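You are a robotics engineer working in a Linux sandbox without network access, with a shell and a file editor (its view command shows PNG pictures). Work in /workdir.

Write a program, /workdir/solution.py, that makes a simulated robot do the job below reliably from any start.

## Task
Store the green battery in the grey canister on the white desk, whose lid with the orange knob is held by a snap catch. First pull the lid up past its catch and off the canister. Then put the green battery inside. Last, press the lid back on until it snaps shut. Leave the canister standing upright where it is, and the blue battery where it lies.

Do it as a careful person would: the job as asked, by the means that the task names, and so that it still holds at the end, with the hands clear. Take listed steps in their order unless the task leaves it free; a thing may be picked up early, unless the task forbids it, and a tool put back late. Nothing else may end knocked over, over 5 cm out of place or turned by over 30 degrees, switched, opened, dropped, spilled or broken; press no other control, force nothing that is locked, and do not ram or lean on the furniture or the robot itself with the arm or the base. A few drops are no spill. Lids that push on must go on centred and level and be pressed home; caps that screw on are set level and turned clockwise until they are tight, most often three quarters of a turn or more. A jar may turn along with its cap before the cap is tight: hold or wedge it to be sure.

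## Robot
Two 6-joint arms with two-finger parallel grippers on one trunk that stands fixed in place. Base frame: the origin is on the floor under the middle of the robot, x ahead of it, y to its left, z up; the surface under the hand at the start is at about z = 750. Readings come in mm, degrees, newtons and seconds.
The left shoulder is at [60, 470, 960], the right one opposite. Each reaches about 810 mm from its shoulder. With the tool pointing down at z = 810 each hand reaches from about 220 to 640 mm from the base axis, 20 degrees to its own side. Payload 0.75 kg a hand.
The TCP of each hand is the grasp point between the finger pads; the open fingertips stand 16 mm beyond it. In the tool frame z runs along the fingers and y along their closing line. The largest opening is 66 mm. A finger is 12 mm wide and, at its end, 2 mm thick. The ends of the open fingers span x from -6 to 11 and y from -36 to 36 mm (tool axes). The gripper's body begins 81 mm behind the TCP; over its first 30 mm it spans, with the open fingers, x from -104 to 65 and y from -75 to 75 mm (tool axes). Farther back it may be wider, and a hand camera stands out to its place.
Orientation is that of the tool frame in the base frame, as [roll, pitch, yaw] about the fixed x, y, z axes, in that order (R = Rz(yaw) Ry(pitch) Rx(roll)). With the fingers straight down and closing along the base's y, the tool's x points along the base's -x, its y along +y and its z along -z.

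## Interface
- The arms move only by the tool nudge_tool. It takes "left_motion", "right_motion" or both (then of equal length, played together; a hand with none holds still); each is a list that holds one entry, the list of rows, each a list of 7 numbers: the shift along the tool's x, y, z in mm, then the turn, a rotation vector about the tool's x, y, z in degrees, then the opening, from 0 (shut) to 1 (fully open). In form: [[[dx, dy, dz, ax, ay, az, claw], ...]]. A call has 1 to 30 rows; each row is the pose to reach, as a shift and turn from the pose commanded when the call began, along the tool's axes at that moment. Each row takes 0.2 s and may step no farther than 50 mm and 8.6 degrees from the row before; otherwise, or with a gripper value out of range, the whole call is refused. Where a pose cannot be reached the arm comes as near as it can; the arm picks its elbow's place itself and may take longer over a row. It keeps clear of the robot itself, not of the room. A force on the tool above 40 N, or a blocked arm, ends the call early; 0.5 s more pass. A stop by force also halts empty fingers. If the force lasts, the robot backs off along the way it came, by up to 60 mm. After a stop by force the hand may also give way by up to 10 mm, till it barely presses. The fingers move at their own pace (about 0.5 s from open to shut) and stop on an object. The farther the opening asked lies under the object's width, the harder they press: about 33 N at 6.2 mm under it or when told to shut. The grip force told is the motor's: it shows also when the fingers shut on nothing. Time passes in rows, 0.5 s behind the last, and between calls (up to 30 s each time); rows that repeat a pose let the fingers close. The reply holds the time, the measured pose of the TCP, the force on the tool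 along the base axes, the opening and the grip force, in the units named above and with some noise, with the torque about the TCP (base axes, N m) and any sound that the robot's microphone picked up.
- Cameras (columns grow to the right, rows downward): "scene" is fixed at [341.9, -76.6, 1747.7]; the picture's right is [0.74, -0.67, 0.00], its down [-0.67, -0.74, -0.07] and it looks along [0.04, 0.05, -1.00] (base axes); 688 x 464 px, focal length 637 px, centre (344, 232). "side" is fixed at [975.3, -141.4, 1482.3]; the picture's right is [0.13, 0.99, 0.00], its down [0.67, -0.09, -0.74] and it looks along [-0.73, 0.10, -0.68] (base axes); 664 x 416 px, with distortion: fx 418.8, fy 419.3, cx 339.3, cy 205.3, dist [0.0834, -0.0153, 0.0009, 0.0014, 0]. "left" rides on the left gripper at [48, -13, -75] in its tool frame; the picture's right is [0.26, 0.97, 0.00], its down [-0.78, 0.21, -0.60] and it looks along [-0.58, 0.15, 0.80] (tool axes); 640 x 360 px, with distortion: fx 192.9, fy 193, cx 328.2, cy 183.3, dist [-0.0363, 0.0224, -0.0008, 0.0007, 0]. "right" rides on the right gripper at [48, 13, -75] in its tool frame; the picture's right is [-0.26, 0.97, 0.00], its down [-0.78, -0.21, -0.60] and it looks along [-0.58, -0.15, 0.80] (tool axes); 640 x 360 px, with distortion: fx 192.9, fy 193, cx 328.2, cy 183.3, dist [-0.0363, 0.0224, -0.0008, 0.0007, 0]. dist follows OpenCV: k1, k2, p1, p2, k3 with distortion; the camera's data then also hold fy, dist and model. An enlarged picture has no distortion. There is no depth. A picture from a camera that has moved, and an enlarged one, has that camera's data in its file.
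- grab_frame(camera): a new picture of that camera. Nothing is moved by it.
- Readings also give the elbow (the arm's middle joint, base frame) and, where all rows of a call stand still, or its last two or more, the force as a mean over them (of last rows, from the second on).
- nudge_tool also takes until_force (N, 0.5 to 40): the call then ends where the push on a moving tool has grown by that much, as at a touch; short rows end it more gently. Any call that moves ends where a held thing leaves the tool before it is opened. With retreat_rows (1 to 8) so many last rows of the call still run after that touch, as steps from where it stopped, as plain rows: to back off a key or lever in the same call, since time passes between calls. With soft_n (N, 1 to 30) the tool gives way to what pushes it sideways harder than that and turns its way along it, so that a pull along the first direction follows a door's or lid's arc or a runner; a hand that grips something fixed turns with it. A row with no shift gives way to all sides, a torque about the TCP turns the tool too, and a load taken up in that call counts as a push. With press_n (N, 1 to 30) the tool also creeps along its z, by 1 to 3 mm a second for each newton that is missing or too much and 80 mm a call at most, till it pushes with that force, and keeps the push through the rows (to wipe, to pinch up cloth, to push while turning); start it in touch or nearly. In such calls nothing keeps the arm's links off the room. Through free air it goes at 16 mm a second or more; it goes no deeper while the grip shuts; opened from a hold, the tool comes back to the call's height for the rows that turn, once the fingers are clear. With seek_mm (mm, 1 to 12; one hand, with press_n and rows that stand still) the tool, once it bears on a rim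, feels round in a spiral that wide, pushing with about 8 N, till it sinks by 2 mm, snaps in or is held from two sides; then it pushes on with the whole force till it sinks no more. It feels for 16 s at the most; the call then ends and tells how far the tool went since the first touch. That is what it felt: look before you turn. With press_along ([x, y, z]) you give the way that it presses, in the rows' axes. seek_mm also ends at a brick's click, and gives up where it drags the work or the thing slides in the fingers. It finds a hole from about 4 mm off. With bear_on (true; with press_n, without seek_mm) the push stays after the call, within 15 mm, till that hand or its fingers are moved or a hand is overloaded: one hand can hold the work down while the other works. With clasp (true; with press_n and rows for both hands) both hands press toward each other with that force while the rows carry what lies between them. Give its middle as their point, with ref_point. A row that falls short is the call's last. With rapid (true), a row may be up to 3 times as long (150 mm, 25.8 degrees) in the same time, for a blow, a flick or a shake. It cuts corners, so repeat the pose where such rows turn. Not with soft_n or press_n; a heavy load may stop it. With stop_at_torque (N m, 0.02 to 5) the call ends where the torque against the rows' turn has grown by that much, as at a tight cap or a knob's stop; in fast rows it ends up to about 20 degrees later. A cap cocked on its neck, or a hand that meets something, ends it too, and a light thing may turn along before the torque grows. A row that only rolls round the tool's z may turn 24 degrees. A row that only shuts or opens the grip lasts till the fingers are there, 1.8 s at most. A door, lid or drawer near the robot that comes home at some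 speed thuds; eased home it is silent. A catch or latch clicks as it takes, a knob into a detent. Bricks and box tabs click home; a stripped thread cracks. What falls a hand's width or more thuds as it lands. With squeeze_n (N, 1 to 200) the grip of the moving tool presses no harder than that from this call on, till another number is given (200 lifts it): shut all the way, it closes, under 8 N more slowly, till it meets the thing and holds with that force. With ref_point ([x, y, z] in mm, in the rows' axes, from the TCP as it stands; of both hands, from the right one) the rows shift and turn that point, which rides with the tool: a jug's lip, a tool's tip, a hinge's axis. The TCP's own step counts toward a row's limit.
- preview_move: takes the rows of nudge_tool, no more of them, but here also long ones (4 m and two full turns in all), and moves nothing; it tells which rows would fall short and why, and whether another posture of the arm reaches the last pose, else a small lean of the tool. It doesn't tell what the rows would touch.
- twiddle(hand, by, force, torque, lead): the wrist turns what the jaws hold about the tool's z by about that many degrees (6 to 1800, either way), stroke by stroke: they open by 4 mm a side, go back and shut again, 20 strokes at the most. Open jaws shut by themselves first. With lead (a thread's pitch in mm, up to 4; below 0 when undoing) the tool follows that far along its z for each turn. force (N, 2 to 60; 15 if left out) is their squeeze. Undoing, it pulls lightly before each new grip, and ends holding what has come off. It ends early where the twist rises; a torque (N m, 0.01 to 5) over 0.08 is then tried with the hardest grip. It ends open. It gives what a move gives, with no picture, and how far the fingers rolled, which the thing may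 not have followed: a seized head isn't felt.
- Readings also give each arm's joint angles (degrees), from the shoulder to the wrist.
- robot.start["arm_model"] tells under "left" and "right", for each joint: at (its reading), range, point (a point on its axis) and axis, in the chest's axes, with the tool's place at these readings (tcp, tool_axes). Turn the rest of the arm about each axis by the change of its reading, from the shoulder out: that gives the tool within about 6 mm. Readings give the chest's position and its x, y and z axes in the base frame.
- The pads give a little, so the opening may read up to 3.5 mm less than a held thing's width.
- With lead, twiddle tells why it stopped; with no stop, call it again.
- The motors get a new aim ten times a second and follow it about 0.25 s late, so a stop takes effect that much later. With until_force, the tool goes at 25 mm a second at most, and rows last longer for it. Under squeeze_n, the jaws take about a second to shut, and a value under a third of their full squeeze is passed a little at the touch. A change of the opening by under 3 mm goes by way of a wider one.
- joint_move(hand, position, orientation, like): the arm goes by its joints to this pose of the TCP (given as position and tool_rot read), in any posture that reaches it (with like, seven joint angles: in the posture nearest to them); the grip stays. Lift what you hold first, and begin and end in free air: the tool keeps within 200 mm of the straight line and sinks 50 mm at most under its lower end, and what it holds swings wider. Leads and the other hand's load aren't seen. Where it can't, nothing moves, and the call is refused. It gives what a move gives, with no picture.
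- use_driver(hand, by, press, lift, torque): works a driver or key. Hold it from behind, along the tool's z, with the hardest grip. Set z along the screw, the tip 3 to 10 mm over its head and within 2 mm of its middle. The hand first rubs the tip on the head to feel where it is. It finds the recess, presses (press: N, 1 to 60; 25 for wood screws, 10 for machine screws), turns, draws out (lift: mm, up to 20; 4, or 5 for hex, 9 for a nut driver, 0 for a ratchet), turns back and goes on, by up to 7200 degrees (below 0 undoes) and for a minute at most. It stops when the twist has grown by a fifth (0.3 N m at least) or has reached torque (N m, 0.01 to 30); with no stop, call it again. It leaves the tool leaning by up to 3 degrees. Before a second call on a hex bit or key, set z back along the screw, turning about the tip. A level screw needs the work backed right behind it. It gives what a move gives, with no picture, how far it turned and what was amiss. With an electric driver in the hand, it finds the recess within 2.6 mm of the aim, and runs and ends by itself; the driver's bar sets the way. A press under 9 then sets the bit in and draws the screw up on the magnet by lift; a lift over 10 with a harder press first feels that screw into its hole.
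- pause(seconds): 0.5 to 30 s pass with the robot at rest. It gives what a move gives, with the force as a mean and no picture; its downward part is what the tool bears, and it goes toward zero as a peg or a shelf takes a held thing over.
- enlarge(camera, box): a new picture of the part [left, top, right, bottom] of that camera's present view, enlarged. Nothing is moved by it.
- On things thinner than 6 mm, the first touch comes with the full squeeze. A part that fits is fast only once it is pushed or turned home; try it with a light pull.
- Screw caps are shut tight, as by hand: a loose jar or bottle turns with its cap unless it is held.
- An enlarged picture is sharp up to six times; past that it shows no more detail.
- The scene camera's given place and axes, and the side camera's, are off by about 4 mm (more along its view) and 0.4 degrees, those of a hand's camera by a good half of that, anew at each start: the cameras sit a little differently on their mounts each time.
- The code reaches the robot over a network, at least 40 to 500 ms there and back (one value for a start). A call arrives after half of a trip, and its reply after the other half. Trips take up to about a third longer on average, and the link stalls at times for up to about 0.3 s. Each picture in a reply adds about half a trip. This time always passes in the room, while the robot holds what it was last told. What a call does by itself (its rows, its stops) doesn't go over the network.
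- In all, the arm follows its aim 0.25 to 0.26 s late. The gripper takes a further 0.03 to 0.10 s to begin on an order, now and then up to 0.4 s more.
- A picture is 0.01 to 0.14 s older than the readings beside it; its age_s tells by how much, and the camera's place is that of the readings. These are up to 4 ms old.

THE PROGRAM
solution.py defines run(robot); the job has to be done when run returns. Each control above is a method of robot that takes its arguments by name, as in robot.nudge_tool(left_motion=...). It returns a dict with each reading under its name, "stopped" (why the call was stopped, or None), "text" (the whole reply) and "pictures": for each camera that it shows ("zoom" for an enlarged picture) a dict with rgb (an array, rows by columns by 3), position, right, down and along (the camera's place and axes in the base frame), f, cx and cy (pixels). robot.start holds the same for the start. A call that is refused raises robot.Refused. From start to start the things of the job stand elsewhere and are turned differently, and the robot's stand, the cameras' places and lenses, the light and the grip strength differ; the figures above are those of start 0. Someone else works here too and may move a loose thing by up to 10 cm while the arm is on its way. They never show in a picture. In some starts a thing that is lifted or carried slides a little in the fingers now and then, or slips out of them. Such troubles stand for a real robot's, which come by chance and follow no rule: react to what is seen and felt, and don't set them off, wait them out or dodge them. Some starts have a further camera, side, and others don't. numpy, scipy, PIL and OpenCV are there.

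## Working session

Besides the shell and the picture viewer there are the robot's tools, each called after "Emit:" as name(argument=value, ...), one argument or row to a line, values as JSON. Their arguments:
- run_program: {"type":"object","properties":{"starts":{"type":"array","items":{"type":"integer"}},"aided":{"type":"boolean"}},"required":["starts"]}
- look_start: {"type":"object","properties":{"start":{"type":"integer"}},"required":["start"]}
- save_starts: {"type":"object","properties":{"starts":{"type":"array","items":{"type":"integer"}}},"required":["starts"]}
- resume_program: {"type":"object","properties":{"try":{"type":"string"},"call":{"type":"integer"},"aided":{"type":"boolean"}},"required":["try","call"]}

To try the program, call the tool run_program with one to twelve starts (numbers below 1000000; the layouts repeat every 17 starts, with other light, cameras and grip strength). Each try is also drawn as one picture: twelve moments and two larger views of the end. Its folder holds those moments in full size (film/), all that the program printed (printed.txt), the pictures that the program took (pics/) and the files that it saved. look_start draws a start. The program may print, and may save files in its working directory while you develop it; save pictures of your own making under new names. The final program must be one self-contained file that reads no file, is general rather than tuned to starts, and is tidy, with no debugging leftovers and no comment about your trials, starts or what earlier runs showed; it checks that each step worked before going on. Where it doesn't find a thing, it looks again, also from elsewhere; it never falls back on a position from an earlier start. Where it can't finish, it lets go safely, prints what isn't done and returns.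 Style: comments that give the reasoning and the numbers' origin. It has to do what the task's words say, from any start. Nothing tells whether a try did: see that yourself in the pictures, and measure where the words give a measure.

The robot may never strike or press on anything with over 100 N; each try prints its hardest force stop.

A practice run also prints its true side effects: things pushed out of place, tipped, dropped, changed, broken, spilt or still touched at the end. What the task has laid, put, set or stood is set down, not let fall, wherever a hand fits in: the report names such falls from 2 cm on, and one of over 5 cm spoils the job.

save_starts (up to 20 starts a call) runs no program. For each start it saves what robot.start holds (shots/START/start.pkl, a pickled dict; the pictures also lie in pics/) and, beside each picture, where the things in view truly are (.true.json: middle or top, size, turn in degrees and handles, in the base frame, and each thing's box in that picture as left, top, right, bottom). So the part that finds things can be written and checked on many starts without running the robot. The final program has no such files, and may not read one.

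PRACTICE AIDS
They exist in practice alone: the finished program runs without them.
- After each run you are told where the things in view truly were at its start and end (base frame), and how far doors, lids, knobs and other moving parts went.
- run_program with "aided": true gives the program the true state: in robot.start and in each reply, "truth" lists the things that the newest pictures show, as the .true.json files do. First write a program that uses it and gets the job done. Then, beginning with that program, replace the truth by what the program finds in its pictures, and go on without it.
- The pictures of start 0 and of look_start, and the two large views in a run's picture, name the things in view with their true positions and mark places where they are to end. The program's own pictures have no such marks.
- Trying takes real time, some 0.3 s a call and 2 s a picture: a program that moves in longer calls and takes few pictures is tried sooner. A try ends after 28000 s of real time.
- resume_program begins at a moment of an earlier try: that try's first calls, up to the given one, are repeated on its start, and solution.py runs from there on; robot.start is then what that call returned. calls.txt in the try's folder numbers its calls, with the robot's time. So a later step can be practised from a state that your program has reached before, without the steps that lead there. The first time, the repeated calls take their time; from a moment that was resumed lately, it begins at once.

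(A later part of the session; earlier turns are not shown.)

```bash
cd /workdir && ls && wc -l src/*.py && cat src/0_head.py src/1_vision.py
```

```text
__pycache__
dev
pics
runs
shots
solution.py
src
src_old1
start0
view
  124 src/0_head.py
  329 src/1_vision.py
  273 src/2_arm.py
  216 src/3_plan.py
  386 src/4_job.py
 1328 total
"""Store the green battery in the grey canister and snap its lid back on.

The scene camera says roughly where things are.  The arms' readings are off by
millimetres and degrees, so every grip and every placing is aimed with the
hand's own camera, by fitting the outline of a known shape to its picture.
Lengths are in mm, angles in degrees, forces in N.
"""
import itertools

import cv2
import numpy as np
from scipy import ndimage
from scipy.signal import fftconvolve
from scipy.spatial.transform import Rotation

# Sizes of the things, measured in enlarged pictures.
DESK_Z = 750.0
CAN_RADIUS, CAN_HEIGHT = 53.0, 135.0
RIM_RADIUS = 52.0                 # the sharp edge that the mouth shows
RIM_Z = DESK_Z + CAN_HEIGHT
LID_RADIUS, LID_HEIGHT = 56.0, 44.0
SKIRT = 11.3                      # a shut lid's lower edge lies this far under the rim
KNOB_Z = 36.5                     # widest part of the knob, over the lid's lower edge
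LID_PROFILE = [(54.6, 0.3), (54.5, 14.8), (54.0, 16.5), (52.5, 18.1), (50.1, 19.5), (42.1, 21.4)]
KNOB_PROFILE = [(9.1, 33.4), (10.2, 34.8), (10.7, 36.4), (10.5, 38.3), (9.9, 40.2), (9.1, 41.6), (7.7, 42.5)]
CELL_RADIUS, CELL_LENGTH = 7.0, 49.2   # an AA battery ("cell" in the code), without its button
CELL_Z = DESK_Z + CELL_RADIUS
SLEEVE = (-23.4, 14.6)            # its coloured part, from its middle; the rest is a silver cap

# The gripper in the tool frame, from its data sheet and its outline in pictures.
OPEN = 66.0
TIP_Z = 16.0
TIP_X = (-1.3, 8.1)               # the straight end of a finger

UP = np.array([0.0, 0.0, 1.0])
FINGERS_DOWN = np.diag([-1.0, 1.0, -1.0])


class Trouble(Exception):
    """A step did not work; the job looks again and retries."""


# ---------------------------------------------------------------- geometry

def turn(vector):
    return Rotation.from_rotvec(np.asarray(vector, float), degrees=True).as_matrix()


def turn_vector(matrix):
    return Rotation.from_matrix(matrix).as_rotvec(degrees=True)


def about_y(angle):
    c, s = np.cos(np.radians(angle)), np.sin(np.radians(angle))
    return np.array([[c, 0, s], [0, 1, 0], [-s, 0, c]])


def about_z(angle):
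    c, s = np.cos(np.radians(angle)), np.sin(np.radians(angle))
    return np.array([[c, -s, 0], [s, c, 0], [0, 0, 1]])


def length(vector):
    return np.linalg.norm(vector, axis=-1)


def unit(vector):
    return vector / np.maximum(length(vector), 1e-9)[..., None]


def heading(vector):
    return float(np.degrees(np.arctan2(vector[1], vector[0])))


def wrap(angle):
    return (angle + 180.0) % 360.0 - 180.0


def angle_between(a, b):
    return float(np.degrees(np.arctan2(length(np.cross(a, b)), np.dot(a, b))))


def swing(a, b):
    """The smallest rotation that takes direction a to direction b."""
    return turn(unit(np.cross(a, b)) * angle_between(a, b))


def at_height(point, z):
    return np.array([point[0], point[1], z])


def leaning(yaw, lean, roll=0.0):
    """Tool axes with the fingers leaning from straight down toward `yaw`, hand camera trailing."""
    return about_z(yaw) @ turn([roll, 0, 0]) @ about_y(-lean) @ FINGERS_DOWN


class Pose:
    """A place p and axes R (columns)."""

    def __init__(self, p, R=np.eye(3)):
        self.p, self.R = np.array(p, float), np.array(R, float)

    def __matmul__(self, other):
        return Pose(self.apply(other.p), self.R @ other.R)

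    def apply(self, points):
        return np.asarray(points, float) @ self.R.T + self.p

    def inverse(self):
        return Pose(-self.R.T @ self.p, self.R.T)

    def shifted(self, vector):
        return Pose(self.p + vector, self.R)

    @property
    def axis(self):
        return self.R[:, 2]


def pose_with(point, place, R):
    """The tool pose of axes R that has the tool's `point` at `place`."""
    return Pose(place - R @ point, R)


# ---------------------------------------------------------------- pictures

def camera_pose(picture):
    return Pose(picture["position"], np.column_stack([picture[k] for k in ("right", "down", "along")]))


class View:
    """A picture together with its camera; `pose` overrides the camera's given place."""

    def __init__(self, picture, pose=None):
        self.rgb = picture["rgb"].astype(np.float32)
        self.pose = pose or camera_pose(picture)
        self.focal = np.array([picture["f"], picture.get("fy", picture["f"])])
        self.centre = np.array([picture["cx"], picture["cy"]])
        self.dist = np.array(picture.get("dist", np.zeros(5)), float)
        self.size = np.array(self.rgb.shape[1::-1])
        self.hidden = np.zeros(self.rgb.shape[:2], np.uint8)

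    def project(self, points):
        local = self.pose.inverse().apply(points)
        x, y = (local[..., k] / np.maximum(local[..., 2], 1.0) for k in (0, 1))
        k1, k2, p1, p2, k3 = self.dist
        r2 = np.minimum(x * x + y * y, 5.0)       # the lens model holds only inside the picture
        gain = 1 + r2 * (k1 + r2 * (k2 + r2 * k3))
        bent = [x * gain + 2 * p1 * x * y + p2 * (r2 + 2 * x * x),
                y * gain + 2 * p2 * x * y + p1 * (r2 + 2 * y * y)]
        return np.stack(bent, -1) * self.focal + self.centre

    def rays(self, pixels):
        bent = ((np.asarray(pixels, float) - self.centre) / self.focal).reshape(-1, 1, 2)
        flat = cv2.undistortPoints(bent, np.eye(3), self.dist).reshape(-1, 2)
        return unit(np.c_[flat, np.ones(len(flat))] @ self.pose.R.T)

    def on_level(self, pixels, z):
        rays = self.rays(pixels)
        return self.pose.p + rays * ((z - self.pose.p[2]) / np.minimum(rays[:, 2:], -1e-3))

    def shows(self, pixels):
        inside = np.all((pixels > 2) & (pixels < self.size - 2), axis=-1)
        index = np.clip(pixels, 0, self.size - 1).astype(int)
        return inside & (self.hidden[index[..., 1], index[..., 0]] == 0)

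    def hide(self, points):
        """Leave out what the convex body with these corners covers."""
        hull = cv2.convexHull(np.clip(self.project(points), -2e4, 2e4).astype(np.int32))
        cv2.fillConvexPoly(self.hidden, hull, 1)

    def box_round(self, points):
        """A box for `enlarge` that holds these points, at most the six times that stay sharp."""
        pixels = np.clip(self.project(points), 0, self.size)
        low, high = pixels.min(0), pixels.max(0)
        half = np.clip(((high - low) / self.size).max(), 1 / 6, 1) * self.size / 2
        middle = np.clip((low + high) / 2, half, self.size - half)
        return [int(round(v)) for v in (*(middle - half), *(middle + half))]

    def level_grid(self, middle, span, cell):
        """Points of a level square round `middle`, and their pixels."""
        steps = np.arange(-span, span + cell / 2, cell)
        x, y = np.meshgrid(steps, steps)
        points = middle + np.stack([x, y, 0 * x], -1)
        return points, self.project(points)

    def tint(self, colour):
        """How orange, green or blue each pixel is, with the light's cast taken out."""
        smooth = cv2.GaussianBlur(self.rgb, (0, 0), 0.7)
        some = smooth[::4, ::4].reshape(-1, 3)
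        white = np.median(some[some.sum(1) >= np.median(some.sum(1))], axis=0) + 1
        r, g, b = np.moveaxis(smooth * white.mean() / white, -1, 0)
        excess = {"orange": np.minimum(r - b, 3 * (r - g)) / 2,
                  "green": g - np.maximum(r, b), "blue": b - np.maximum(r, g)}[colour]
        return excess / (r + g + b + 40)          # the 40 keeps the grain of dark parts out

    def blobs(self, colour, faint=0.055):
        """Pixels of each clear patch of that colour, out to where it gets `faint`; closing bridges glints."""
        tint = self.tint(colour)
        mask = cv2.morphologyEx((tint > faint).astype(np.uint8), cv2.MORPH_CLOSE, np.ones((5, 5), np.uint8))
        count, labels = cv2.connectedComponents(mask)
        clear = np.bincount(labels[tint > 0.055], minlength=count)
        return [np.argwhere(labels == k)[:, ::-1] + 0.5 for k in range(1, count) if clear[k] >= 12]


class Camera:
    def __init__(self, robot, name):
        self.robot, self.name = robot, name
        self.first = robot.start["pictures"][name]

    def shoot(self, points, pose=None):
        """The whole picture, or one enlarged round these points as seen from `pose`."""
        if points is None:
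            return self.robot.grab_frame(camera=self.name)["pictures"][self.name]
        box = View(self.first, pose).box_round(points)
        return self.robot.enlarge(camera=self.name, box=box)["pictures"]["zoom"]

    def look(self, points=None):
        return View(self.shoot(points))


def sample(image, pixels):
    x, y = ((pixels[..., k] - 0.5).astype(np.float32) for k in (0, 1))
    return cv2.remap(image, x, y, cv2.INTER_LINEAR, borderMode=cv2.BORDER_REPLICATE)


def lathe(profile, count=96):
    """Points on the circles (radius, height) of a round body."""
    angle = np.linspace(0, 2 * np.pi, count, endpoint=False)
    return np.concatenate([np.c_[r * np.cos(angle), r * np.sin(angle), np.full(count, z)] for r, z in profile])


def ball(middle, radius):
    return middle + radius * lathe([(0, -1), (0.7, -0.7), (1, 0), (0.7, 0.7), (0, 1)], 12)


# An outline is a function of a view and of the thing's pose.  It gives the
# curves that show as edges from there, as points in the thing's own frame.

def silhouette(view, pose, points, count):
    pixels = view.project(pose.apply(points))
    hull = cv2.convexHull(pixels.astype(np.float32), returnPoints=False).ravel()
    hull = np.r_[hull, hull[0]]
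    along = np.r_[0, np.cumsum(length(np.diff(pixels[hull], axis=0)))]
    even = np.linspace(0, along[-1], count, endpoint=False)
    return np.column_stack([np.interp(even, along, points[hull, k]) for k in range(3)])


def lid_outline(view, pose):
    return [silhouette(view, pose, lathe(LID_PROFILE), 140), silhouette(view, pose, lathe(KNOB_PROFILE), 50)]


def rim_outline(view, pose):
    return [lathe([(RIM_RADIUS, 0.0)], 160)]


def sleeve_ends(view, pose):
    """The arcs at which a battery's sleeve ends, short of its sides, where the gloss drowns its colour."""
    eye = pose.inverse().apply(view.pose.p)
    half = np.arccos(min(CELL_RADIUS / max(length(eye[:2]), 1e-6), 0.99))
    angle = np.arctan2(eye[1], eye[0]) + 0.85 * np.linspace(-half, half, 14)
    arc = CELL_RADIUS * np.c_[np.cos(angle), np.sin(angle), 0 * angle]
    return [arc + UP * end for end in SLEEVE]


def cell_outline(view, pose):
    body = lathe([(CELL_RADIUS, -CELL_LENGTH / 2), (CELL_RADIUS, CELL_LENGTH / 2)], 48)
    return [silhouette(view, pose, body, 100)] + sleeve_ends(view, pose)


def finger_section(side, opening, back, margin=0.0):
    """Corners of a finger's cross-section, `back` mm from its tip.

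    The fingers are wedges; the slopes are read off their outline in pictures.
    """
    xs = (TIP_X[0] - 0.36 * back - margin, TIP_X[1] + 0.22 * back + margin)
    ys = (opening / 2 + 0.10 * back - margin, opening / 2 + 1.8 + 0.45 * back + margin)
    return np.array([[x, side * y, TIP_Z - back] for x in xs for y in ys])


def fingers_outline(view, pose):
    curves = []
    for side in (-1, 1):
        tip, near, far = (finger_section(side, OPEN, back) for back in (0, 1, 32))
        curves += [np.linspace(near[k], far[k], 14) for k in (0, 3)]
        curves.append(np.linspace(tip[0], tip[2], 12)[1:-1])
    return curves


def fit_outline(view, outline, guess, shift, tilt):
    """Move `guess` until the outline lies on edges of the picture.

    `shift` (mm) and `tilt` (degrees) say how far off the guess may be.  Returns
    the pose and the share of the visible outline that has an edge under it.
    Glints and shadows make edges too, so the first rounds let random handfuls
    of edges vote for a pose; the later ones refine it on the nearest edges.
    """
    image = 100 * np.log(cv2.GaussianBlur(view.rgb, (0, 0), 0.7) + 60)   # contrast, not brightness
    spread = np.r_[np.full(3, shift), np.full(2, tilt)]
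    random = np.random.default_rng(0)
    pose, share = guess, 0.0

    def moved(step):
        step = step * spread
        return Pose(pose.p + step[:3], pose.R @ turn([*step[3:], 0]))

    for scope in (2.0, 0.7, 0, 0, 0):
        curves = outline(view, pose)
        points = np.concatenate(curves)
        pixels = view.project(pose.apply(points))
        along = unit(np.concatenate([np.gradient(view.project(pose.apply(c)), axis=0) for c in curves]))
        seen = view.shows(pixels)
        if seen.sum() < 20:
            return pose, 0.0
        points, pixels, along = points[seen], pixels[seen], along[seen]
        across = along[:, ::-1] * [1, -1]
        slope = np.column_stack([np.sum((view.project(moved(0.01 * e).apply(points)) - pixels) * across, 1) / 0.01
                                 for e in np.eye(5)])

        # Edge strength across the outline, every quarter pixel, averaged a little along it.
        reach = int(np.clip(scope * np.median(length(slope)), 5, 70))
        offsets = np.arange(-4 * reach, 4 * reach + 1) / 4
        line = pixels[:, None] + across[:, None] * offsets[:, None]
        profile = np.mean([sample(image, line + k * along[:, None]) for k in (-1.5, 0, 1.5)], axis=0)
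        strength = 4 * length(ndimage.gaussian_filter1d(profile, 2.5, axis=1, order=1))
        edge = (strength == ndimage.maximum_filter1d(strength, 13, axis=1)) & (strength > 1.5) & view.shows(line)
        edge[:, [0, -1]] = False
        weight = edge * strength / (strength + 4)     # a very strong edge counts no more than a clear one
        if edge.sum() < 10:
            return pose, 0.0

        if scope:
            rows, columns = np.nonzero(edge)
            odds = weight[rows, columns] ** 3
            pick = random.choice(len(rows), (3000, 5), p=odds / odds.sum())
            a, b = slope[rows[pick]], offsets[columns[pick]]
            a[::2, 3:] = 0                            # handfuls of three hit more often
            at = a.transpose(0, 2, 1)
            steps = np.linalg.solve(at @ a + 0.3 * np.eye(5), at @ b[..., None])[..., 0]
            steps[0] = 0
            reward = ndimage.grey_dilation(weight, structure=-(np.arange(-10, 11)[None] / 10.0) ** 2)
            reward[:, [0, -1]] = 0
            index = np.clip(np.round(4 * (steps @ slope.T + reach)), 0, len(offsets) - 1).astype(int)
            votes = reward[np.arange(len(points)), index].mean(1) - 0.004 * np.sum(steps ** 2, 1)
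            step = steps[votes.argmax()]
        else:
            step = np.zeros(5)

        for tolerance in (2.0, 1.0, 0.5):
            gap = np.abs(offsets - (slope @ step)[:, None])
            pull = weight / (1 + (gap / tolerance) ** 2) ** 2
            best = pull.argmax(1)
            weighted = slope * pull.max(1)[:, None]
            step = np.linalg.solve(weighted.T @ slope + np.eye(5), weighted.T @ offsets[best])
        share = float(np.mean((edge & (gap < 1.0)).any(1)))
        pose = moved(step)
    return pose, share


def find_ring(view, middle, radius, span):
    """The middle of the level circle of that radius that shows best within `span` of `middle`."""
    points, pixels = view.level_grid(middle, span + radius + 5, 1.0)
    grey = sample(100 * np.log(cv2.GaussianBlur(view.rgb.mean(2), (0, 0), 1.0) + 60), pixels)
    down, right = np.gradient(grey)
    # Squaring the gradient drops its sign: the ring may be lighter or darker than what is behind it.
    edges = (right + 1j * down) ** 2 * view.shows(pixels)
    edges /= np.abs(edges) + 2.0
    steps = np.arange(-int(radius) - 5, int(radius) + 6)
    spoke = steps[None] + 1j * steps[:, None]
    ring = np.exp(-((np.abs(spoke) - radius) / 2.0) ** 2 - 2j * np.angle(spoke))
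    score = fftconvolve(edges, ring, mode="same").real
    score[length(points - middle) > span] = -np.inf
    return points[np.unravel_index(score.argmax(), score.shape)]


def find_patches(view, colour, z, long, wide):
    """Middle and direction of each patch of that colour that, at height z, looks that long and wide."""
    found = []
    for pixels in view.blobs(colour):
        points = view.on_level(pixels, z)
        sight = view.on_level(pixels.mean(0), z)[0] - view.pose.p
        spread = np.linalg.eigvalsh(np.cov(view.rays(pixels).T))[1:]
        size = length(sight) * np.sqrt(12 * np.maximum(spread, 0))    # the sides of a rectangle that spreads so
        if long[0] < size[1] < long[1] and wide[0] < size[0] < wide[1] and sight[2] < -20:
            smear = sight[:2] / sight[2] * size[0] / 4    # its thickness draws it out along a slanting sight
            axes = np.linalg.eigh(np.cov(points[:, :2].T) - np.outer(smear, smear))[1]
            found.append((view.pose.p + sight, np.r_[axes[:, 1], 0]))
    return found


def find_knobs(view, heights):
    """Where the lid would lie at each of these heights, for each orange patch of its knob's size."""
    return [Pose(p - UP * KNOB_Z) for z in heights for p, _ in find_patches(view, "orange", z + KNOB_Z, (12, 36), (8, 28))]


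# Each of these gives the thing's pose, or None where the view does not show it.

def best_fit(view, outline, guesses, shift, tilt):
    fits = [fit_outline(view, outline, guess, shift, tilt) for guess in guesses]
    pose, share = max(fits, key=lambda fit: fit[1], default=(None, 0))
    return pose if share > 0.55 else None         # chance edges cover less than half of an outline


def find_lid(view, heights, shift, tilt):
    """The lid, found by its knob, with its lower edge near one of these heights."""
    return best_fit(view, lid_outline, find_knobs(view, heights), shift, tilt)


def find_rim(view, near, span, tilt):
    return best_fit(view, rim_outline, [Pose(find_ring(view, near, RIM_RADIUS, span))], 4.0, tilt)


def find_cell(view, colour, near):
    """The battery of that colour nearest to `near`, roughly: by its sleeve alone."""
    cells = [Pose(p, swing(UP, axis)) for p, axis in find_patches(view, colour, CELL_Z, (12, 56), (6, 24))]
    return min(cells, key=lambda cell: length(cell.p - near), default=None)


def fit_cell(view, guess, tilt):
    """The green battery, exactly; the guess need only have about its direction, either way round."""
    blobs = view.blobs("green", 0.022)            # its gloss makes part of it pale
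    if not blobs:
        return None
    pieces = [blob for blob in blobs if len(blob) > max(map(len, blobs)) / 5]     # the lettering may part it
    patch = cv2.convexHull(np.vstack(pieces).astype(np.float32))

    def sleeve(cell):
        return cv2.convexHull(view.project(cell.apply(np.vstack(sleeve_ends(view, cell)))).astype(np.float32))

    def sight_and_size(hull):
        moments = cv2.moments(hull)
        area = max(moments["m00"], 1.0)
        return view.rays([moments["m10"] / area, moments["m01"] / area])[0], np.sqrt(area)

    def onto_patch(cell, scale):
        """Move it till its sleeve has the patch's middle, and `scale` times its size."""
        sight, size = sight_and_size(patch)
        for _ in range(6):
            own_sight, own_size = sight_and_size(sleeve(cell))
            away = swing(own_sight, sight) @ (cell.p - view.pose.p)
            cell = Pose(view.pose.p + away * np.clip(own_size / size / scale, 0.9, 1.1), cell.R)
        return cell

    def overlap(cell):
        common = cv2.intersectConvexConvex(sleeve(cell), patch)[0]
        return common / max(cv2.contourArea(sleeve(cell)) + cv2.contourArea(patch) - common, 1.0)

    guesses = [onto_patch(Pose(guess.p, guess.R @ about_y(flip)), scale) for flip in (0, 180) for scale in (0.97, 1.02, 1.08)]
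    fits = [fit_outline(view, cell_outline, cell, 3.0, tilt) for cell in guesses + [guess]]
    score, cell = max(((share + overlap(cell), cell) for cell, share in fits), key=lambda fit: fit[0])
    return cell if score > 1.25 else None
```

```bash
cd /workdir && cat src/2_arm.py src/3_plan.py
```

```text
# ---------------------------------------------------------------- the arms

class Arm:
    """One arm: its kinematics, its commanded pose and its camera.

    Joints are (base, shoulder, elbow, forearm roll, wrist pitch, wrist roll),
    signed as the right arm reads them.  Poses handed in and out are the tool's
    true ones as far as known: `skew` turns the axes as read into the true axes.
    """

    LIMITS = np.array([[-170, 170], [-95, 66], [4, 172], [-165, 165], [-100, 121], [-165, 165]])
    # A joint stays stuck until its command leads it by about this much, and
    # shoulder and elbow hang lower by about so many degrees a metre of lever;
    # both from comparing commands with readings in free air.
    FRICTION = np.array([0.08, 0.95, 0.25, 0.12, 0.2, 0.12])
    SAG = np.array([2.6, 1.4])
    CARGO = {"lid": [(point, 13) for point in lathe([(45, 11)], 12)],     # balls that cover a held thing
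             "battery": [(UP * z, 10) for z in (-17, 0, 17)]}

    def __init__(self, robot, side, sounds):
        self.robot, self.side, self.sounds = robot, side, sounds
        model = robot.start["arm_model"][side]
        joints = np.array(model["point"])
        self.shoulder = joints[1] + np.round(robot.start["chest position"])
        self.upper, self.fore = length(joints[3] - joints[1]), length(joints[5] - joints[3])
        self.hand = length(model["tcp"] - joints[5])
        upper = joints[3] - joints[1]
        outward = unit((joints[5] - joints[1]) * [1, 1, 0])
        self.kink = heading([upper[2], upper @ outward]) - model["at"][1]   # the upper arm is cranked
        mirror = -1 if side == "left" else 1
        self.signs = np.array([mirror, 1, 1, mirror, 1, mirror])
        self.rest = self.signs * [70.0, -25, 108, 0, 97, 0]     # folded over the robot, out of the cameras' way

        self.skew = np.eye(3)
        self.read(robot.start)
        self.claw = self.opening / OPEN
        self.camera = Camera(robot, side)
        self.mount = self.reading.inverse() @ camera_pose(self.camera.first)
        self.mount_error, self.mount_share = np.zeros(3), 0.5
        self.cargo, self.held = None, None    # what the fingers hold, and its pose in the tool frame
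        self.command = self.reading           # rows count from the commanded pose, which no reading tells
        self.aim = self.joints
        self.lead, self.trim = np.zeros(6), np.zeros(6)
        self.resting = self.balls(self.rest)

    # Kinematics

    def links(self, q):
        """Elbow, wrist and tool pose, as they would be read at joints q."""
        base = about_z(q[0])
        elbow = self.shoulder + base @ about_y(q[1] + self.kink)[:, 2] * self.upper
        forearm = base @ about_y(q[1] + q[2])
        wrist = elbow + forearm[:, 2] * self.fore
        R = forearm @ about_z(q[3]) @ about_y(q[4]) @ about_z(q[5])
        return elbow, wrist, Pose(wrist + R[:, 2] * self.hand, R)

    def postures(self, read):
        """Both sets of joints, elbow up, at which the tool reads as this pose."""
        wrist = read.p - read.axis * self.hand - self.shoulder
        cosine = (wrist @ wrist - self.upper ** 2 - self.fore ** 2) / (2 * self.upper * self.fore)
        bend = np.arccos(np.clip(cosine, -1, 1))
        rise = heading([self.upper + self.fore * np.cos(bend), self.fore * np.sin(bend)])
        arm = [heading(wrist), angle_between(UP, wrist) - rise - self.kink, np.degrees(bend) + self.kink]
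        rest = (about_z(arm[0]) @ about_y(arm[1] + arm[2])).T @ read.R
        roll, pitch, twist = heading(rest[:, 2]), angle_between(UP, rest[:, 2]), heading([-rest[2, 0], rest[2, 1]])
        return [np.r_[arm, roll, pitch, twist], np.r_[arm, wrap(roll + 180), -pitch, wrap(twist + 180)]]

    def solve(self, pose, near=(0, 0, 0, 0, 80, 0)):
        """Joints for a true pose, with the wrist as nearly as may be as in `near`.

        The readings are truest with the wrist bent down, hence the default.
        """
        return min(self.postures(Pose(pose.p, pose.R @ self.skew.T)),
                   key=lambda q: length((q - near)[3:] * [1, 1, 0.3]))

    def slack(self, pose):
        """How much farther the arm could stretch at this pose."""
        return self.upper + self.fore - length(pose.p - pose.R @ self.skew[2] * self.hand - self.shoulder)

    def least_lean(self, place, slack):
        """How far the fingers must lean outward to get to `place` with that much reach to spare."""
        leans = (lean for lean in range(0, 42, 2) if self.slack(Pose(place, self.outward(place, lean))) > slack)
        return next(leans, 42)

    def outward(self, place, lean=0.0):
        return leaning(heading(place - self.shoulder), lean)

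    def allows(self, q):
        return bool(np.all((q >= self.LIMITS[:, 0]) & (q <= self.LIMITS[:, 1])))

    def balls(self, q):
        """Balls (x, y, z, radius) that cover forearm, gripper and load at joints q."""
        elbow, wrist, read = self.links(q)
        half = self.claw * OPEN / 2 if self.claw else self.opening / 2
        tool = [(3, side * (half + 1 + 0.27 * back), TIP_Z - back, 4 + 0.37 * back)
                for side in (-1, 1) for back in (6, 20, 38, 60)]
        tool += [(3, y, -86, 23) for y in (-60, -30, 0, 30, 60)]          # finger rail
        tool += [(51, self.mount.p[1], -79, 14), (-78, 0, -125, 36)]      # the two camera housings
        tool += [(0, 0, z, 38) for z in (-125, -165, -200)]               # motor and wrist
        if self.cargo:
            tool += [(*self.held.apply(point), radius) for point, radius in self.CARGO[self.cargo]]
        tool = np.array(tool, float)
        tool[:, :3] = Pose(read.p, read.R @ self.skew).apply(tool[:, :3])
        return np.vstack([tool, np.c_[np.linspace(elbow, wrist, 8), np.full(8, 36)]])

    # Readings

    def read(self, reply):
        axes = Rotation.from_euler("xyz", reply[self.side + "_tool_rot"], degrees=True).as_matrix()
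        self.reading = Pose(reply[self.side + "_position"], axes)
        # The pose is told more finely than the joint angles, which only pick the posture.
        told = np.delete(reply[self.side + "_joint angles"], 2) * self.signs
        self.joints = min(self.postures(self.reading), key=lambda q: length(wrap(q - told)))
        self.opening = reply[self.side + "_grip_width"]
        self.force = np.array(reply[self.side + "_wrist_force"])
        if reply.get("heard"):
            self.sounds.append(str(reply["heard"]))

    @property
    def pose(self):
        return Pose(self.reading.p, self.reading.R @ self.skew)

    # Moving

    def drive(self, q):
        """The pose to command so that the joints come to rest at q."""
        # The lead swings over to the new side within a quarter of its own width.
        self.lead = np.clip(self.lead + 4 * (q - self.aim), -self.FRICTION, self.FRICTION)
        self.aim = q
        elbow, wrist, tool = self.links(q)
        weight = (wrist + tool.p) / 2
        outward = about_z(q[0])[:, 0]
        sag = self.SAG * [(weight - self.shoulder) @ outward, (weight - elbow) @ outward] / 1000
        return self.links(q + self.lead + self.trim - np.r_[0, sag, 0, 0, 0])[2]

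    def resync(self):
        """Command the present pose outright, so that the commanded pose is known and nothing is pressed."""
        self.aim, self.lead, self.trim = self.joints, np.zeros(6), np.zeros(6)
        self.command = self.drive(self.joints)
        try:
            self.read(self.robot.joint_move(
                hand=self.side, position=self.command.p.tolist(),
                orientation=Rotation.from_matrix(self.command.R).as_euler("xyz", degrees=True).tolist(),
                like=np.insert(self.joints * self.signs, 2, 0).tolist()))
        except self.robot.Refused:
            pass      # the arm rests near its command anyhow, and `settle` takes up the rest

    def send(self, commands):
        """Play commanded poses, one a row, with rows put in where a step would be too long."""
        poses = []
        for before, after in zip([self.command] + commands, commands):
            shift, spin = after.p - before.p, turn_vector(after.R @ before.R.T)
            count = int(max(length(shift) / 48, length(spin) / 8.3)) + 1
            poses += [Pose(before.p + shift * t, turn(spin * t) @ before.R) for t in np.arange(1, count + 1) / count]
        for first in range(0, len(poses), 30):
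            batch = poses[first:first + 30]
            steps = [self.command.inverse() @ pose for pose in batch]
            rows = [[*step.p.tolist(), *turn_vector(step.R).tolist(), float(self.claw)] for step in steps]
            reply = self.robot.nudge_tool(**{self.side + "_motion": [rows]})
            self.command = batch[-1]
            self.read(reply)
            fault = reply["stopped"] or next((reply[key] for key in reply if "out of reach" in key), None)
            if self.cargo and self.opening < 6:       # both things are at least twice as wide
                fault, self.cargo = f"the {self.cargo} slipped out of the fingers", None
            if fault:
                self.resync()
                raise Trouble(f"the {self.side} arm's move ended early: {fault}")

    def sweep(self, stations):
        """Go through these joint sets in free air, starting and ending gently."""
        stations = np.array([self.aim, *stations])
        # At most about 30 mm or 6 degrees a row, as each joint carries the tool.
        effort = np.r_[0, np.cumsum(np.abs(np.diff(stations, axis=0) / [3, 3, 4, 8, 6, 8]).max(1) + 1e-6)]
        count = int(1.3 * effort[-1]) + 2
        eased = effort[-1] * (1 - np.cos(np.pi * np.arange(1, count + 1) / count)) / 2
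        self.trim = np.zeros(6)
        self.send([self.drive(np.array([np.interp(t, effort, joint) for joint in stations.T])) for t in eased])

    def slide(self, goal, step=8.0):
        """Go to `goal` in a straight line, `step` mm a row."""
        if self.slack(goal) < 1 or not self.allows(self.solve(goal, self.aim)):
            raise Trouble(f"the {self.side} arm does not reach {np.round(goal.p)}")
        start = self.links(self.aim)[2] @ Pose(np.zeros(3), self.skew)
        shift, spin = goal.p - start.p, turn_vector(goal.R @ start.R.T)
        count = int(max(length(shift) / step, length(spin) / 3)) + 1
        self.send([self.drive(self.solve(Pose(start.p + shift * t, turn(spin * t) @ start.R), self.aim))
                   for t in np.arange(1, count + 1) / count])

    def settle(self, goal, point, within, rounds=6):
        """Trim the command until the tool's `point` reads `within` (sideways, up) mm of where `goal` has it."""
        def error(q):
            pose = self.links(q)[2] @ Pose(np.zeros(3), self.skew)
            return np.r_[goal.apply(point) - pose.apply(point), turn_vector(goal.R @ pose.R.T)]

        for left in range(rounds, -1, -1):
            miss = error(self.joints)
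            if length(miss[:2]) < within[0] and abs(miss[2]) < within[1] and length(miss[3:5]) < 1.2:
                return True
            if not left or length(miss[:3]) > 25:     # so far off, something is in the way
                return False
            slope = np.column_stack([(miss - error(self.joints + 0.01 * e)) / 0.01 for e in np.eye(6)])
            change = np.linalg.solve(slope.T @ slope + 0.1 * np.eye(6), slope.T @ miss)
            if abs(change[1]) < 0.5:                  # too little for the sticky shoulder: the others make up for it
                slope[:, 1] = 0
                change = np.linalg.solve(slope.T @ slope + 0.1 * np.eye(6), slope.T @ miss)
            self.trim += 0.8 * change
            self.lead = np.clip(self.lead + change, -self.FRICTION, self.FRICTION)
            self.send([self.drive(self.aim)])

    def grip(self, opening):
        """Set the fingers; the rows that stand still outlast their delay and travel."""
        self.claw = opening / OPEN
        self.send([self.command] * 2)

    def take(self, cargo, pose, widths):
        """Shut the fingers on the thing at `pose` and check by their opening that it is there."""
        self.grip(0)
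        if not widths[0] < self.opening < widths[1]:
            raise Trouble(f"the fingers shut to {self.opening} mm, not on the {cargo}")
        self.cargo, self.held = cargo, self.pose.inverse() @ pose

    def release(self, opening):
        self.cargo = None
        self.grip(opening)

    def set_down(self, goal, opening):
        """Lower the cargo toward `goal` until the desk bears it, let go, and tell where it lies.

        The force reading is mostly friction, so the touch is told by the tool
        staying behind: 3.5 mm are about 5 N on these soft joints.
        """
        self.slide(goal.shifted(UP * 18), 5)
        self.settle(goal.shifted(UP * 18), self.held.p, (4, 1), 2)
        for height in range(8, -25, -4):
            self.slide(goal.shifted(UP * height), 4)
            if self.pose.p[2] - goal.p[2] - height > 3.5:
                self.resync()
                self.release(opening)
                return self.pose @ self.held
        raise Trouble(f"no desk is felt under the {self.cargo}")

    # The hand's camera

    def look(self, points=None):
        """A picture, enlarged round these points, with the camera's true place and the fingers left out."""
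        picture = self.camera.shoot(points, self.pose @ self.mount)
        self.reading = camera_pose(picture) @ self.mount.inverse()
        view = View(picture, self.pose @ self.mount.shifted(self.mount_error))
        for side in (-1, 1):
            wedge = [finger_section(side, self.opening, back, margin) for back, margin in ((-1, 1), (42, 1.5), (58, 9))]
            view.hide(self.pose.apply(np.vstack(wedge[:2])))
            view.hide(self.pose.apply(np.vstack(wedge[1:])))
        return view

    def calibrate(self):
        """Find how the camera sits on its mount from the open fingers, whose place in the tool is known.

        They show best against the white desk, so the clearest view so far counts.
        """
        corners = np.vstack([finger_section(side, OPEN, back, 4) for side in (-1, 1) for back in (-6, 25)])
        picture = self.camera.shoot(corners, self.mount)
        fingers, share = fit_outline(View(picture, self.mount), fingers_outline, Pose(np.zeros(3)), 4.0, 0.001)
        if share > self.mount_share:
            self.mount_error, self.mount_share = -fingers.p, share

    def level(self, seen, axis):
        """A thing whose true axis is known shows the hand's own tilt; correct the hand and the thing."""
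        pose = self.pose
        back = swing(seen.axis, axis)
        self.skew = self.reading.R.T @ back @ pose.R
        return Pose(pose.p + back @ (seen.p - pose.p), swing(UP, axis))


# ---------------------------------------------------------------- planning

PLATE_X, PLATE_Z = 183.0, 835.0           # front edge and top of the plate that the arms stand on
KNOB_GRIP = np.array([2.5, 0.0, 7.5])     # the knob's widest part here leaves the tips 4 mm over the lid
DEEPEST = 66.0                            # the TCP under the rim; rail and hand camera meet the rim at 71
FLOOR_Z = CELL_Z + 4                      # a battery's middle on the canister's floor
LONGEST_FALL = 43.0                       # of that middle; the battery's lower end falls less far

# Reach to spare.  In a nearly straight arm the joints' friction reads as a force
# of 16 N over the sine of the elbow's bend, and 40 N stop the move; this leaves 25 N.
EASY_SLACK = 38.0


class Desk:
    """A map of the bare desk: the largest light, plain area round some places known to be on it."""

    CELL = 4.0

    def __init__(self, view, places):
        places = [at_height(place, DESK_Z) for place in places]
        self.points, pixels = view.level_grid(np.mean(places, axis=0), 420, self.CELL)
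        shade = np.log(sample(cv2.GaussianBlur(view.rgb.mean(2), (0, 0), 2.0), pixels) + 20)
        near = np.min([length(self.points - place) for place in places], axis=0) < 130
        light = shade > np.percentile(shade[near], 75) - 0.45         # shadows pass, the floor does not
        plain = light & (np.hypot(*np.gradient(shade)) < 0.03) & view.shows(pixels)
        labels, _ = ndimage.label(ndimage.binary_opening(plain, iterations=3))
        bare = labels == 1 + np.bincount(labels[near], minlength=2)[1:].argmax()
        self.room = self.CELL * ndimage.distance_transform_edt(np.pad(bare, 1))[1:-1, 1:-1]

    def spots(self, least):
        """Places, 24 mm apart, with at least that much bare desk all round, and how much they have."""
        points, room = self.points[::6, ::6], self.room[::6, ::6]
        return list(zip(points[room >= least], room[room >= least]))

    def room_at(self, place):
        column, row = np.clip((place - self.points[0, 0])[:2] / self.CELL + 0.5, 0, len(self.room) - 1).astype(int)
        return self.room[row, column]


def gap_to_post(balls, middle, radius, top):
    """Least distance of the balls from an upright cylinder on the desk."""
    beside, above = length(balls[:, :2] - middle[:2]) - radius, balls[:, 2] - top
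    outside = np.hypot(np.maximum(beside, 0), np.maximum(above, 0))
    return float((outside + np.minimum(np.maximum(beside, above), 0) - balls[:, 3]).min())


def short_of(value, wanted):
    return max(0.0, wanted - value)


def knob_grip(arm, place, lean):
    """The tool pose that holds the knob of a level lid at `place`."""
    return pose_with(KNOB_GRIP, place + UP * KNOB_Z, arm.outward(place, lean))


def lid_lean(arm, places):
    """The lean at which the arm can hold the lid 50 mm over all these places."""
    return max(arm.least_lean(place + UP * (KNOB_Z + KNOB_GRIP[2] + 50), EASY_SLACK) for place in places)


def carrying_lid(arm, place):
    """The tool pose that has the lid level at `place`, however it sits in the fingers."""
    R = arm.outward(place)
    return pose_with(arm.held.p, place, swing(R @ arm.held.axis, UP) @ R)


def plunge(arm, rim, depth):
    """The tool pose, as upright as the reach lets it be, with the TCP that far inside the canister."""
    lean = arm.least_lean(rim - UP * depth, np.interp(depth, (-70, DEEPEST), (EASY_SLACK, 18)))
    depth = min(depth, DEEPEST - 60 * np.tan(np.radians(lean)))       # leaning lowers the hand camera
    return pose_with(np.array([1.0, 0.0, -depth]), rim, arm.outward(rim, lean))


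class CellGrip:
    """A grip across one end of a lying battery, the fingers leaning along it toward `yaw`.

    The gripper is wider than the canister and cannot reach its floor.  Held
    like this, the battery points down when the fingers are upright, and its
    free end gets as near to the floor as it can.
    """

    def __init__(self, arm, yaw, lean, roll):
        self.arm, self.yaw, self.lean, self.roll = arm, yaw, lean, roll
        self.R = leaning(yaw, lean, roll)
        # The fingers' lowest corner stays 1.2 mm over the desk, and the battery's
        # end stands out 3 mm behind their rear edge, which slopes by 12.4 degrees.
        height = CELL_RADIUS - 1.2 - 8 * abs(np.sin(np.radians(roll)))
        edge = np.array([TIP_X[1], 0, TIP_Z]) - about_y(-12.4)[:, 2] * height / np.cos(np.radians(lean + 12.4))
        self.middle = edge - about_y(lean)[:, 0] * (CELL_LENGTH / 2 - 3)

    def at(self, place):
        """The tool pose that has the battery's middle at `place`."""
        return pose_with(self.middle, place, self.R)


class Room:
    """Where things were last seen, and the moves that keep clear of them."""

    def __init__(self, arms):
        self.arms = arms
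        self.desk = None
        self.can = None                   # the middle of its rim
        self.lid = self.green = self.blue = None

    def other(self, arm):
        return self.arms[arm is self.arms[0]]

    def clearance(self, balls, other):
        """Least distance of an arm's balls from the things, the robot's plate and the other arm's balls."""
        posts = []
        if self.can is not None:
            posts.append((self.can, CAN_RADIUS, RIM_Z))
        if self.lid:
            posts += [(self.lid.p, LID_RADIUS, self.lid.p[2] + 24), (self.lid.p, 11, self.lid.p[2] + LID_HEIGHT)]
        if self.blue:
            posts.append((self.blue.p, 32, CELL_Z + CELL_RADIUS))
        plate = np.hypot(np.maximum(balls[:, 0] - PLATE_X, 0), np.maximum(balls[:, 2] - PLATE_Z, 0))
        apart = (length(balls[:, None, :3] - other[:, :3]) - other[:, 3]).min(1)
        return min([(np.minimum(plate, apart) - balls[:, 3]).min()] + [gap_to_post(balls, *post) for post in posts])

    def way(self, arm, goal):
        """Stations to the joints `goal`, with the shoulder raised at either end as far as is needed."""
        other = self.other(arm).balls(self.other(arm).aim)

        def gap(q):
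            balls = arm.balls(q)
            return min(self.clearance(balls, other), (balls[:, 2] - balls[:, 3]).min() - DESK_Z)

        ends = min(gap(arm.aim), gap(goal))
        best, stations = -np.inf, None
        for first, second in sorted(itertools.product((0, 8, 16, 26), repeat=2), key=sum):
            way = [arm.aim, arm.aim - first * np.eye(6)[1], goal - second * np.eye(6)[1], goal]
            least = min(gap(q) for a, b in zip(way, way[1:])
                        for q in np.linspace(a, b, int(np.abs((b - a) / [2, 2, 3, 5, 5, 8]).max()) + 2))
            if least > best + 1 and all(map(arm.allows, way[1:])):
                best, stations = least, way[1:]
                if best > min(ends - 2, 30):
                    break
        if best < min(ends - 4, 12):
            raise Trouble(f"there is no clear way for the {arm.side} arm")
        return stations

    def strain(self, arm, pose):
        """How awkward it is to come down on this pose from 40 mm above; infinite where it can't be done.

        The weights make each shortfall comparable with a millimetre of the battery's fall.
        """
        poses = [pose, pose.shifted(UP * 40)]
        slack = min(map(arm.slack, poses))
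        if slack < 12:
            return np.inf
        joints = [arm.solve(pose) for pose in poses]
        if not all(map(arm.allows, joints)) or np.abs(joints[0] - joints[1]).max() > 40:
            return np.inf
        gap = min(self.clearance(arm.balls(q), self.other(arm).resting) for q in joints)
        if gap < 10:
            return np.inf
        bend = min(abs(q[4]) for q in joints)         # a straight wrist has to spin to make small turns
        under_wrist = self.desk.room_at(pose.p - pose.axis * arm.hand)    # over bare desk nothing is in its way
        return (0.3 * short_of(slack, EASY_SLACK) + 0.25 * short_of(gap, 30) + 0.25 * short_of(bend, 20)
                + 0.02 * short_of(under_wrist, 80))

    def fall(self, grip):
        """How far the battery's middle would drop in the canister."""
        return plunge(grip.arm, self.can, DEEPEST).apply(grip.middle)[2] - self.can[2] + RIM_Z - FLOOR_Z

    def cell_grip(self, cell, present=None, leans=range(0, 53, 4), rolls=range(-20, 21, 4)):
        """The cost and the best of the grips on this battery, keeping near a `present` one."""
        best = np.inf, None
        for arm, sign, lean, roll in itertools.product(self.arms, (-1, 1), leans, rolls):
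            grip = CellGrip(arm, heading(sign * cell.axis), lean, roll)
            cost = self.strain(arm, grip.at(cell.p)) + 0.4 * abs(roll) + 0.2 * short_of(44, lean)
            if present:
                cost += 5 * (arm is not present.arm) + 0.1 * min(length(turn_vector(grip.R @ present.R.T)), 50)
            if cost < best[0]:
                fall = self.fall(grip)
                cost += fall if fall < LONGEST_FALL else LONGEST_FALL + 8     # it has to be taken twice
                best = min(best, (cost, grip), key=lambda choice: choice[0])
        return best

    def cell_spot(self, grip):
        """The tool pose that lays the held battery where it can be taken with a good grip."""
        arm, choices = grip.arm, []
        spots = sorted(self.desk.spots(50), key=lambda spot: length(spot[0] - self.green.p))
        for (spot, room), turned in itertools.product(spots[::3], range(-90, 91, 30)):
            place, yaw = at_height(spot, CELL_Z), heading(spot - arm.shoulder) + turned
            pose = CellGrip(arm, yaw, grip.lean, 0).at(place)
            cost = self.strain(arm, pose) + 0.02 * length(place - self.green.p) + 0.1 * short_of(room, 90)
            if cost < np.inf:
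                choices.append((cost, pose, Pose(place, about_z(yaw) @ about_y(90))))
        choices = [(cost + self.cell_grip(cell, leans=(28, 40), rolls=(0,))[0], pose)
                   for cost, pose, cell in sorted(choices, key=lambda choice: choice[0])[:80]]
        return cheapest(choices, "there is no free spot for the battery within reach")

    def lid_spot(self):
        """An arm and a free spot for the lid, near the canister and out of the way to the green battery."""
        grip = self.cell_grip(self.green)[1]
        reaching = grip.arm.balls(grip.arm.solve(grip.at(self.green.p))) if grip else np.array([[*self.green.p, 30]])
        choices = []
        for arm, (spot, room) in itertools.product(self.arms, self.desk.spots(LID_RADIUS + 14)):
            lean = lid_lean(arm, [self.can, spot])
            apart = min(gap_to_post(reaching, spot, LID_RADIUS, DESK_Z + LID_HEIGHT),
                        length(spot - self.green.p) - LID_RADIUS - CELL_LENGTH / 2)
            if lean <= 40 and apart > 15:
                cost = self.strain(arm, knob_grip(arm, spot, lean)) + 0.3 * lean + 0.02 * length(spot - self.can)
                choices.append((cost + 0.15 * short_of(room, 110) + 0.2 * short_of(apart, 60), (arm, spot)))
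        return cheapest(choices, "there is no free spot for the lid within reach")


def cheapest(choices, complaint):
    cost, choice = min(choices, key=lambda pair: pair[0], default=(np.inf, None))
    if cost == np.inf:
        raise Trouble(complaint)
    return choice
```

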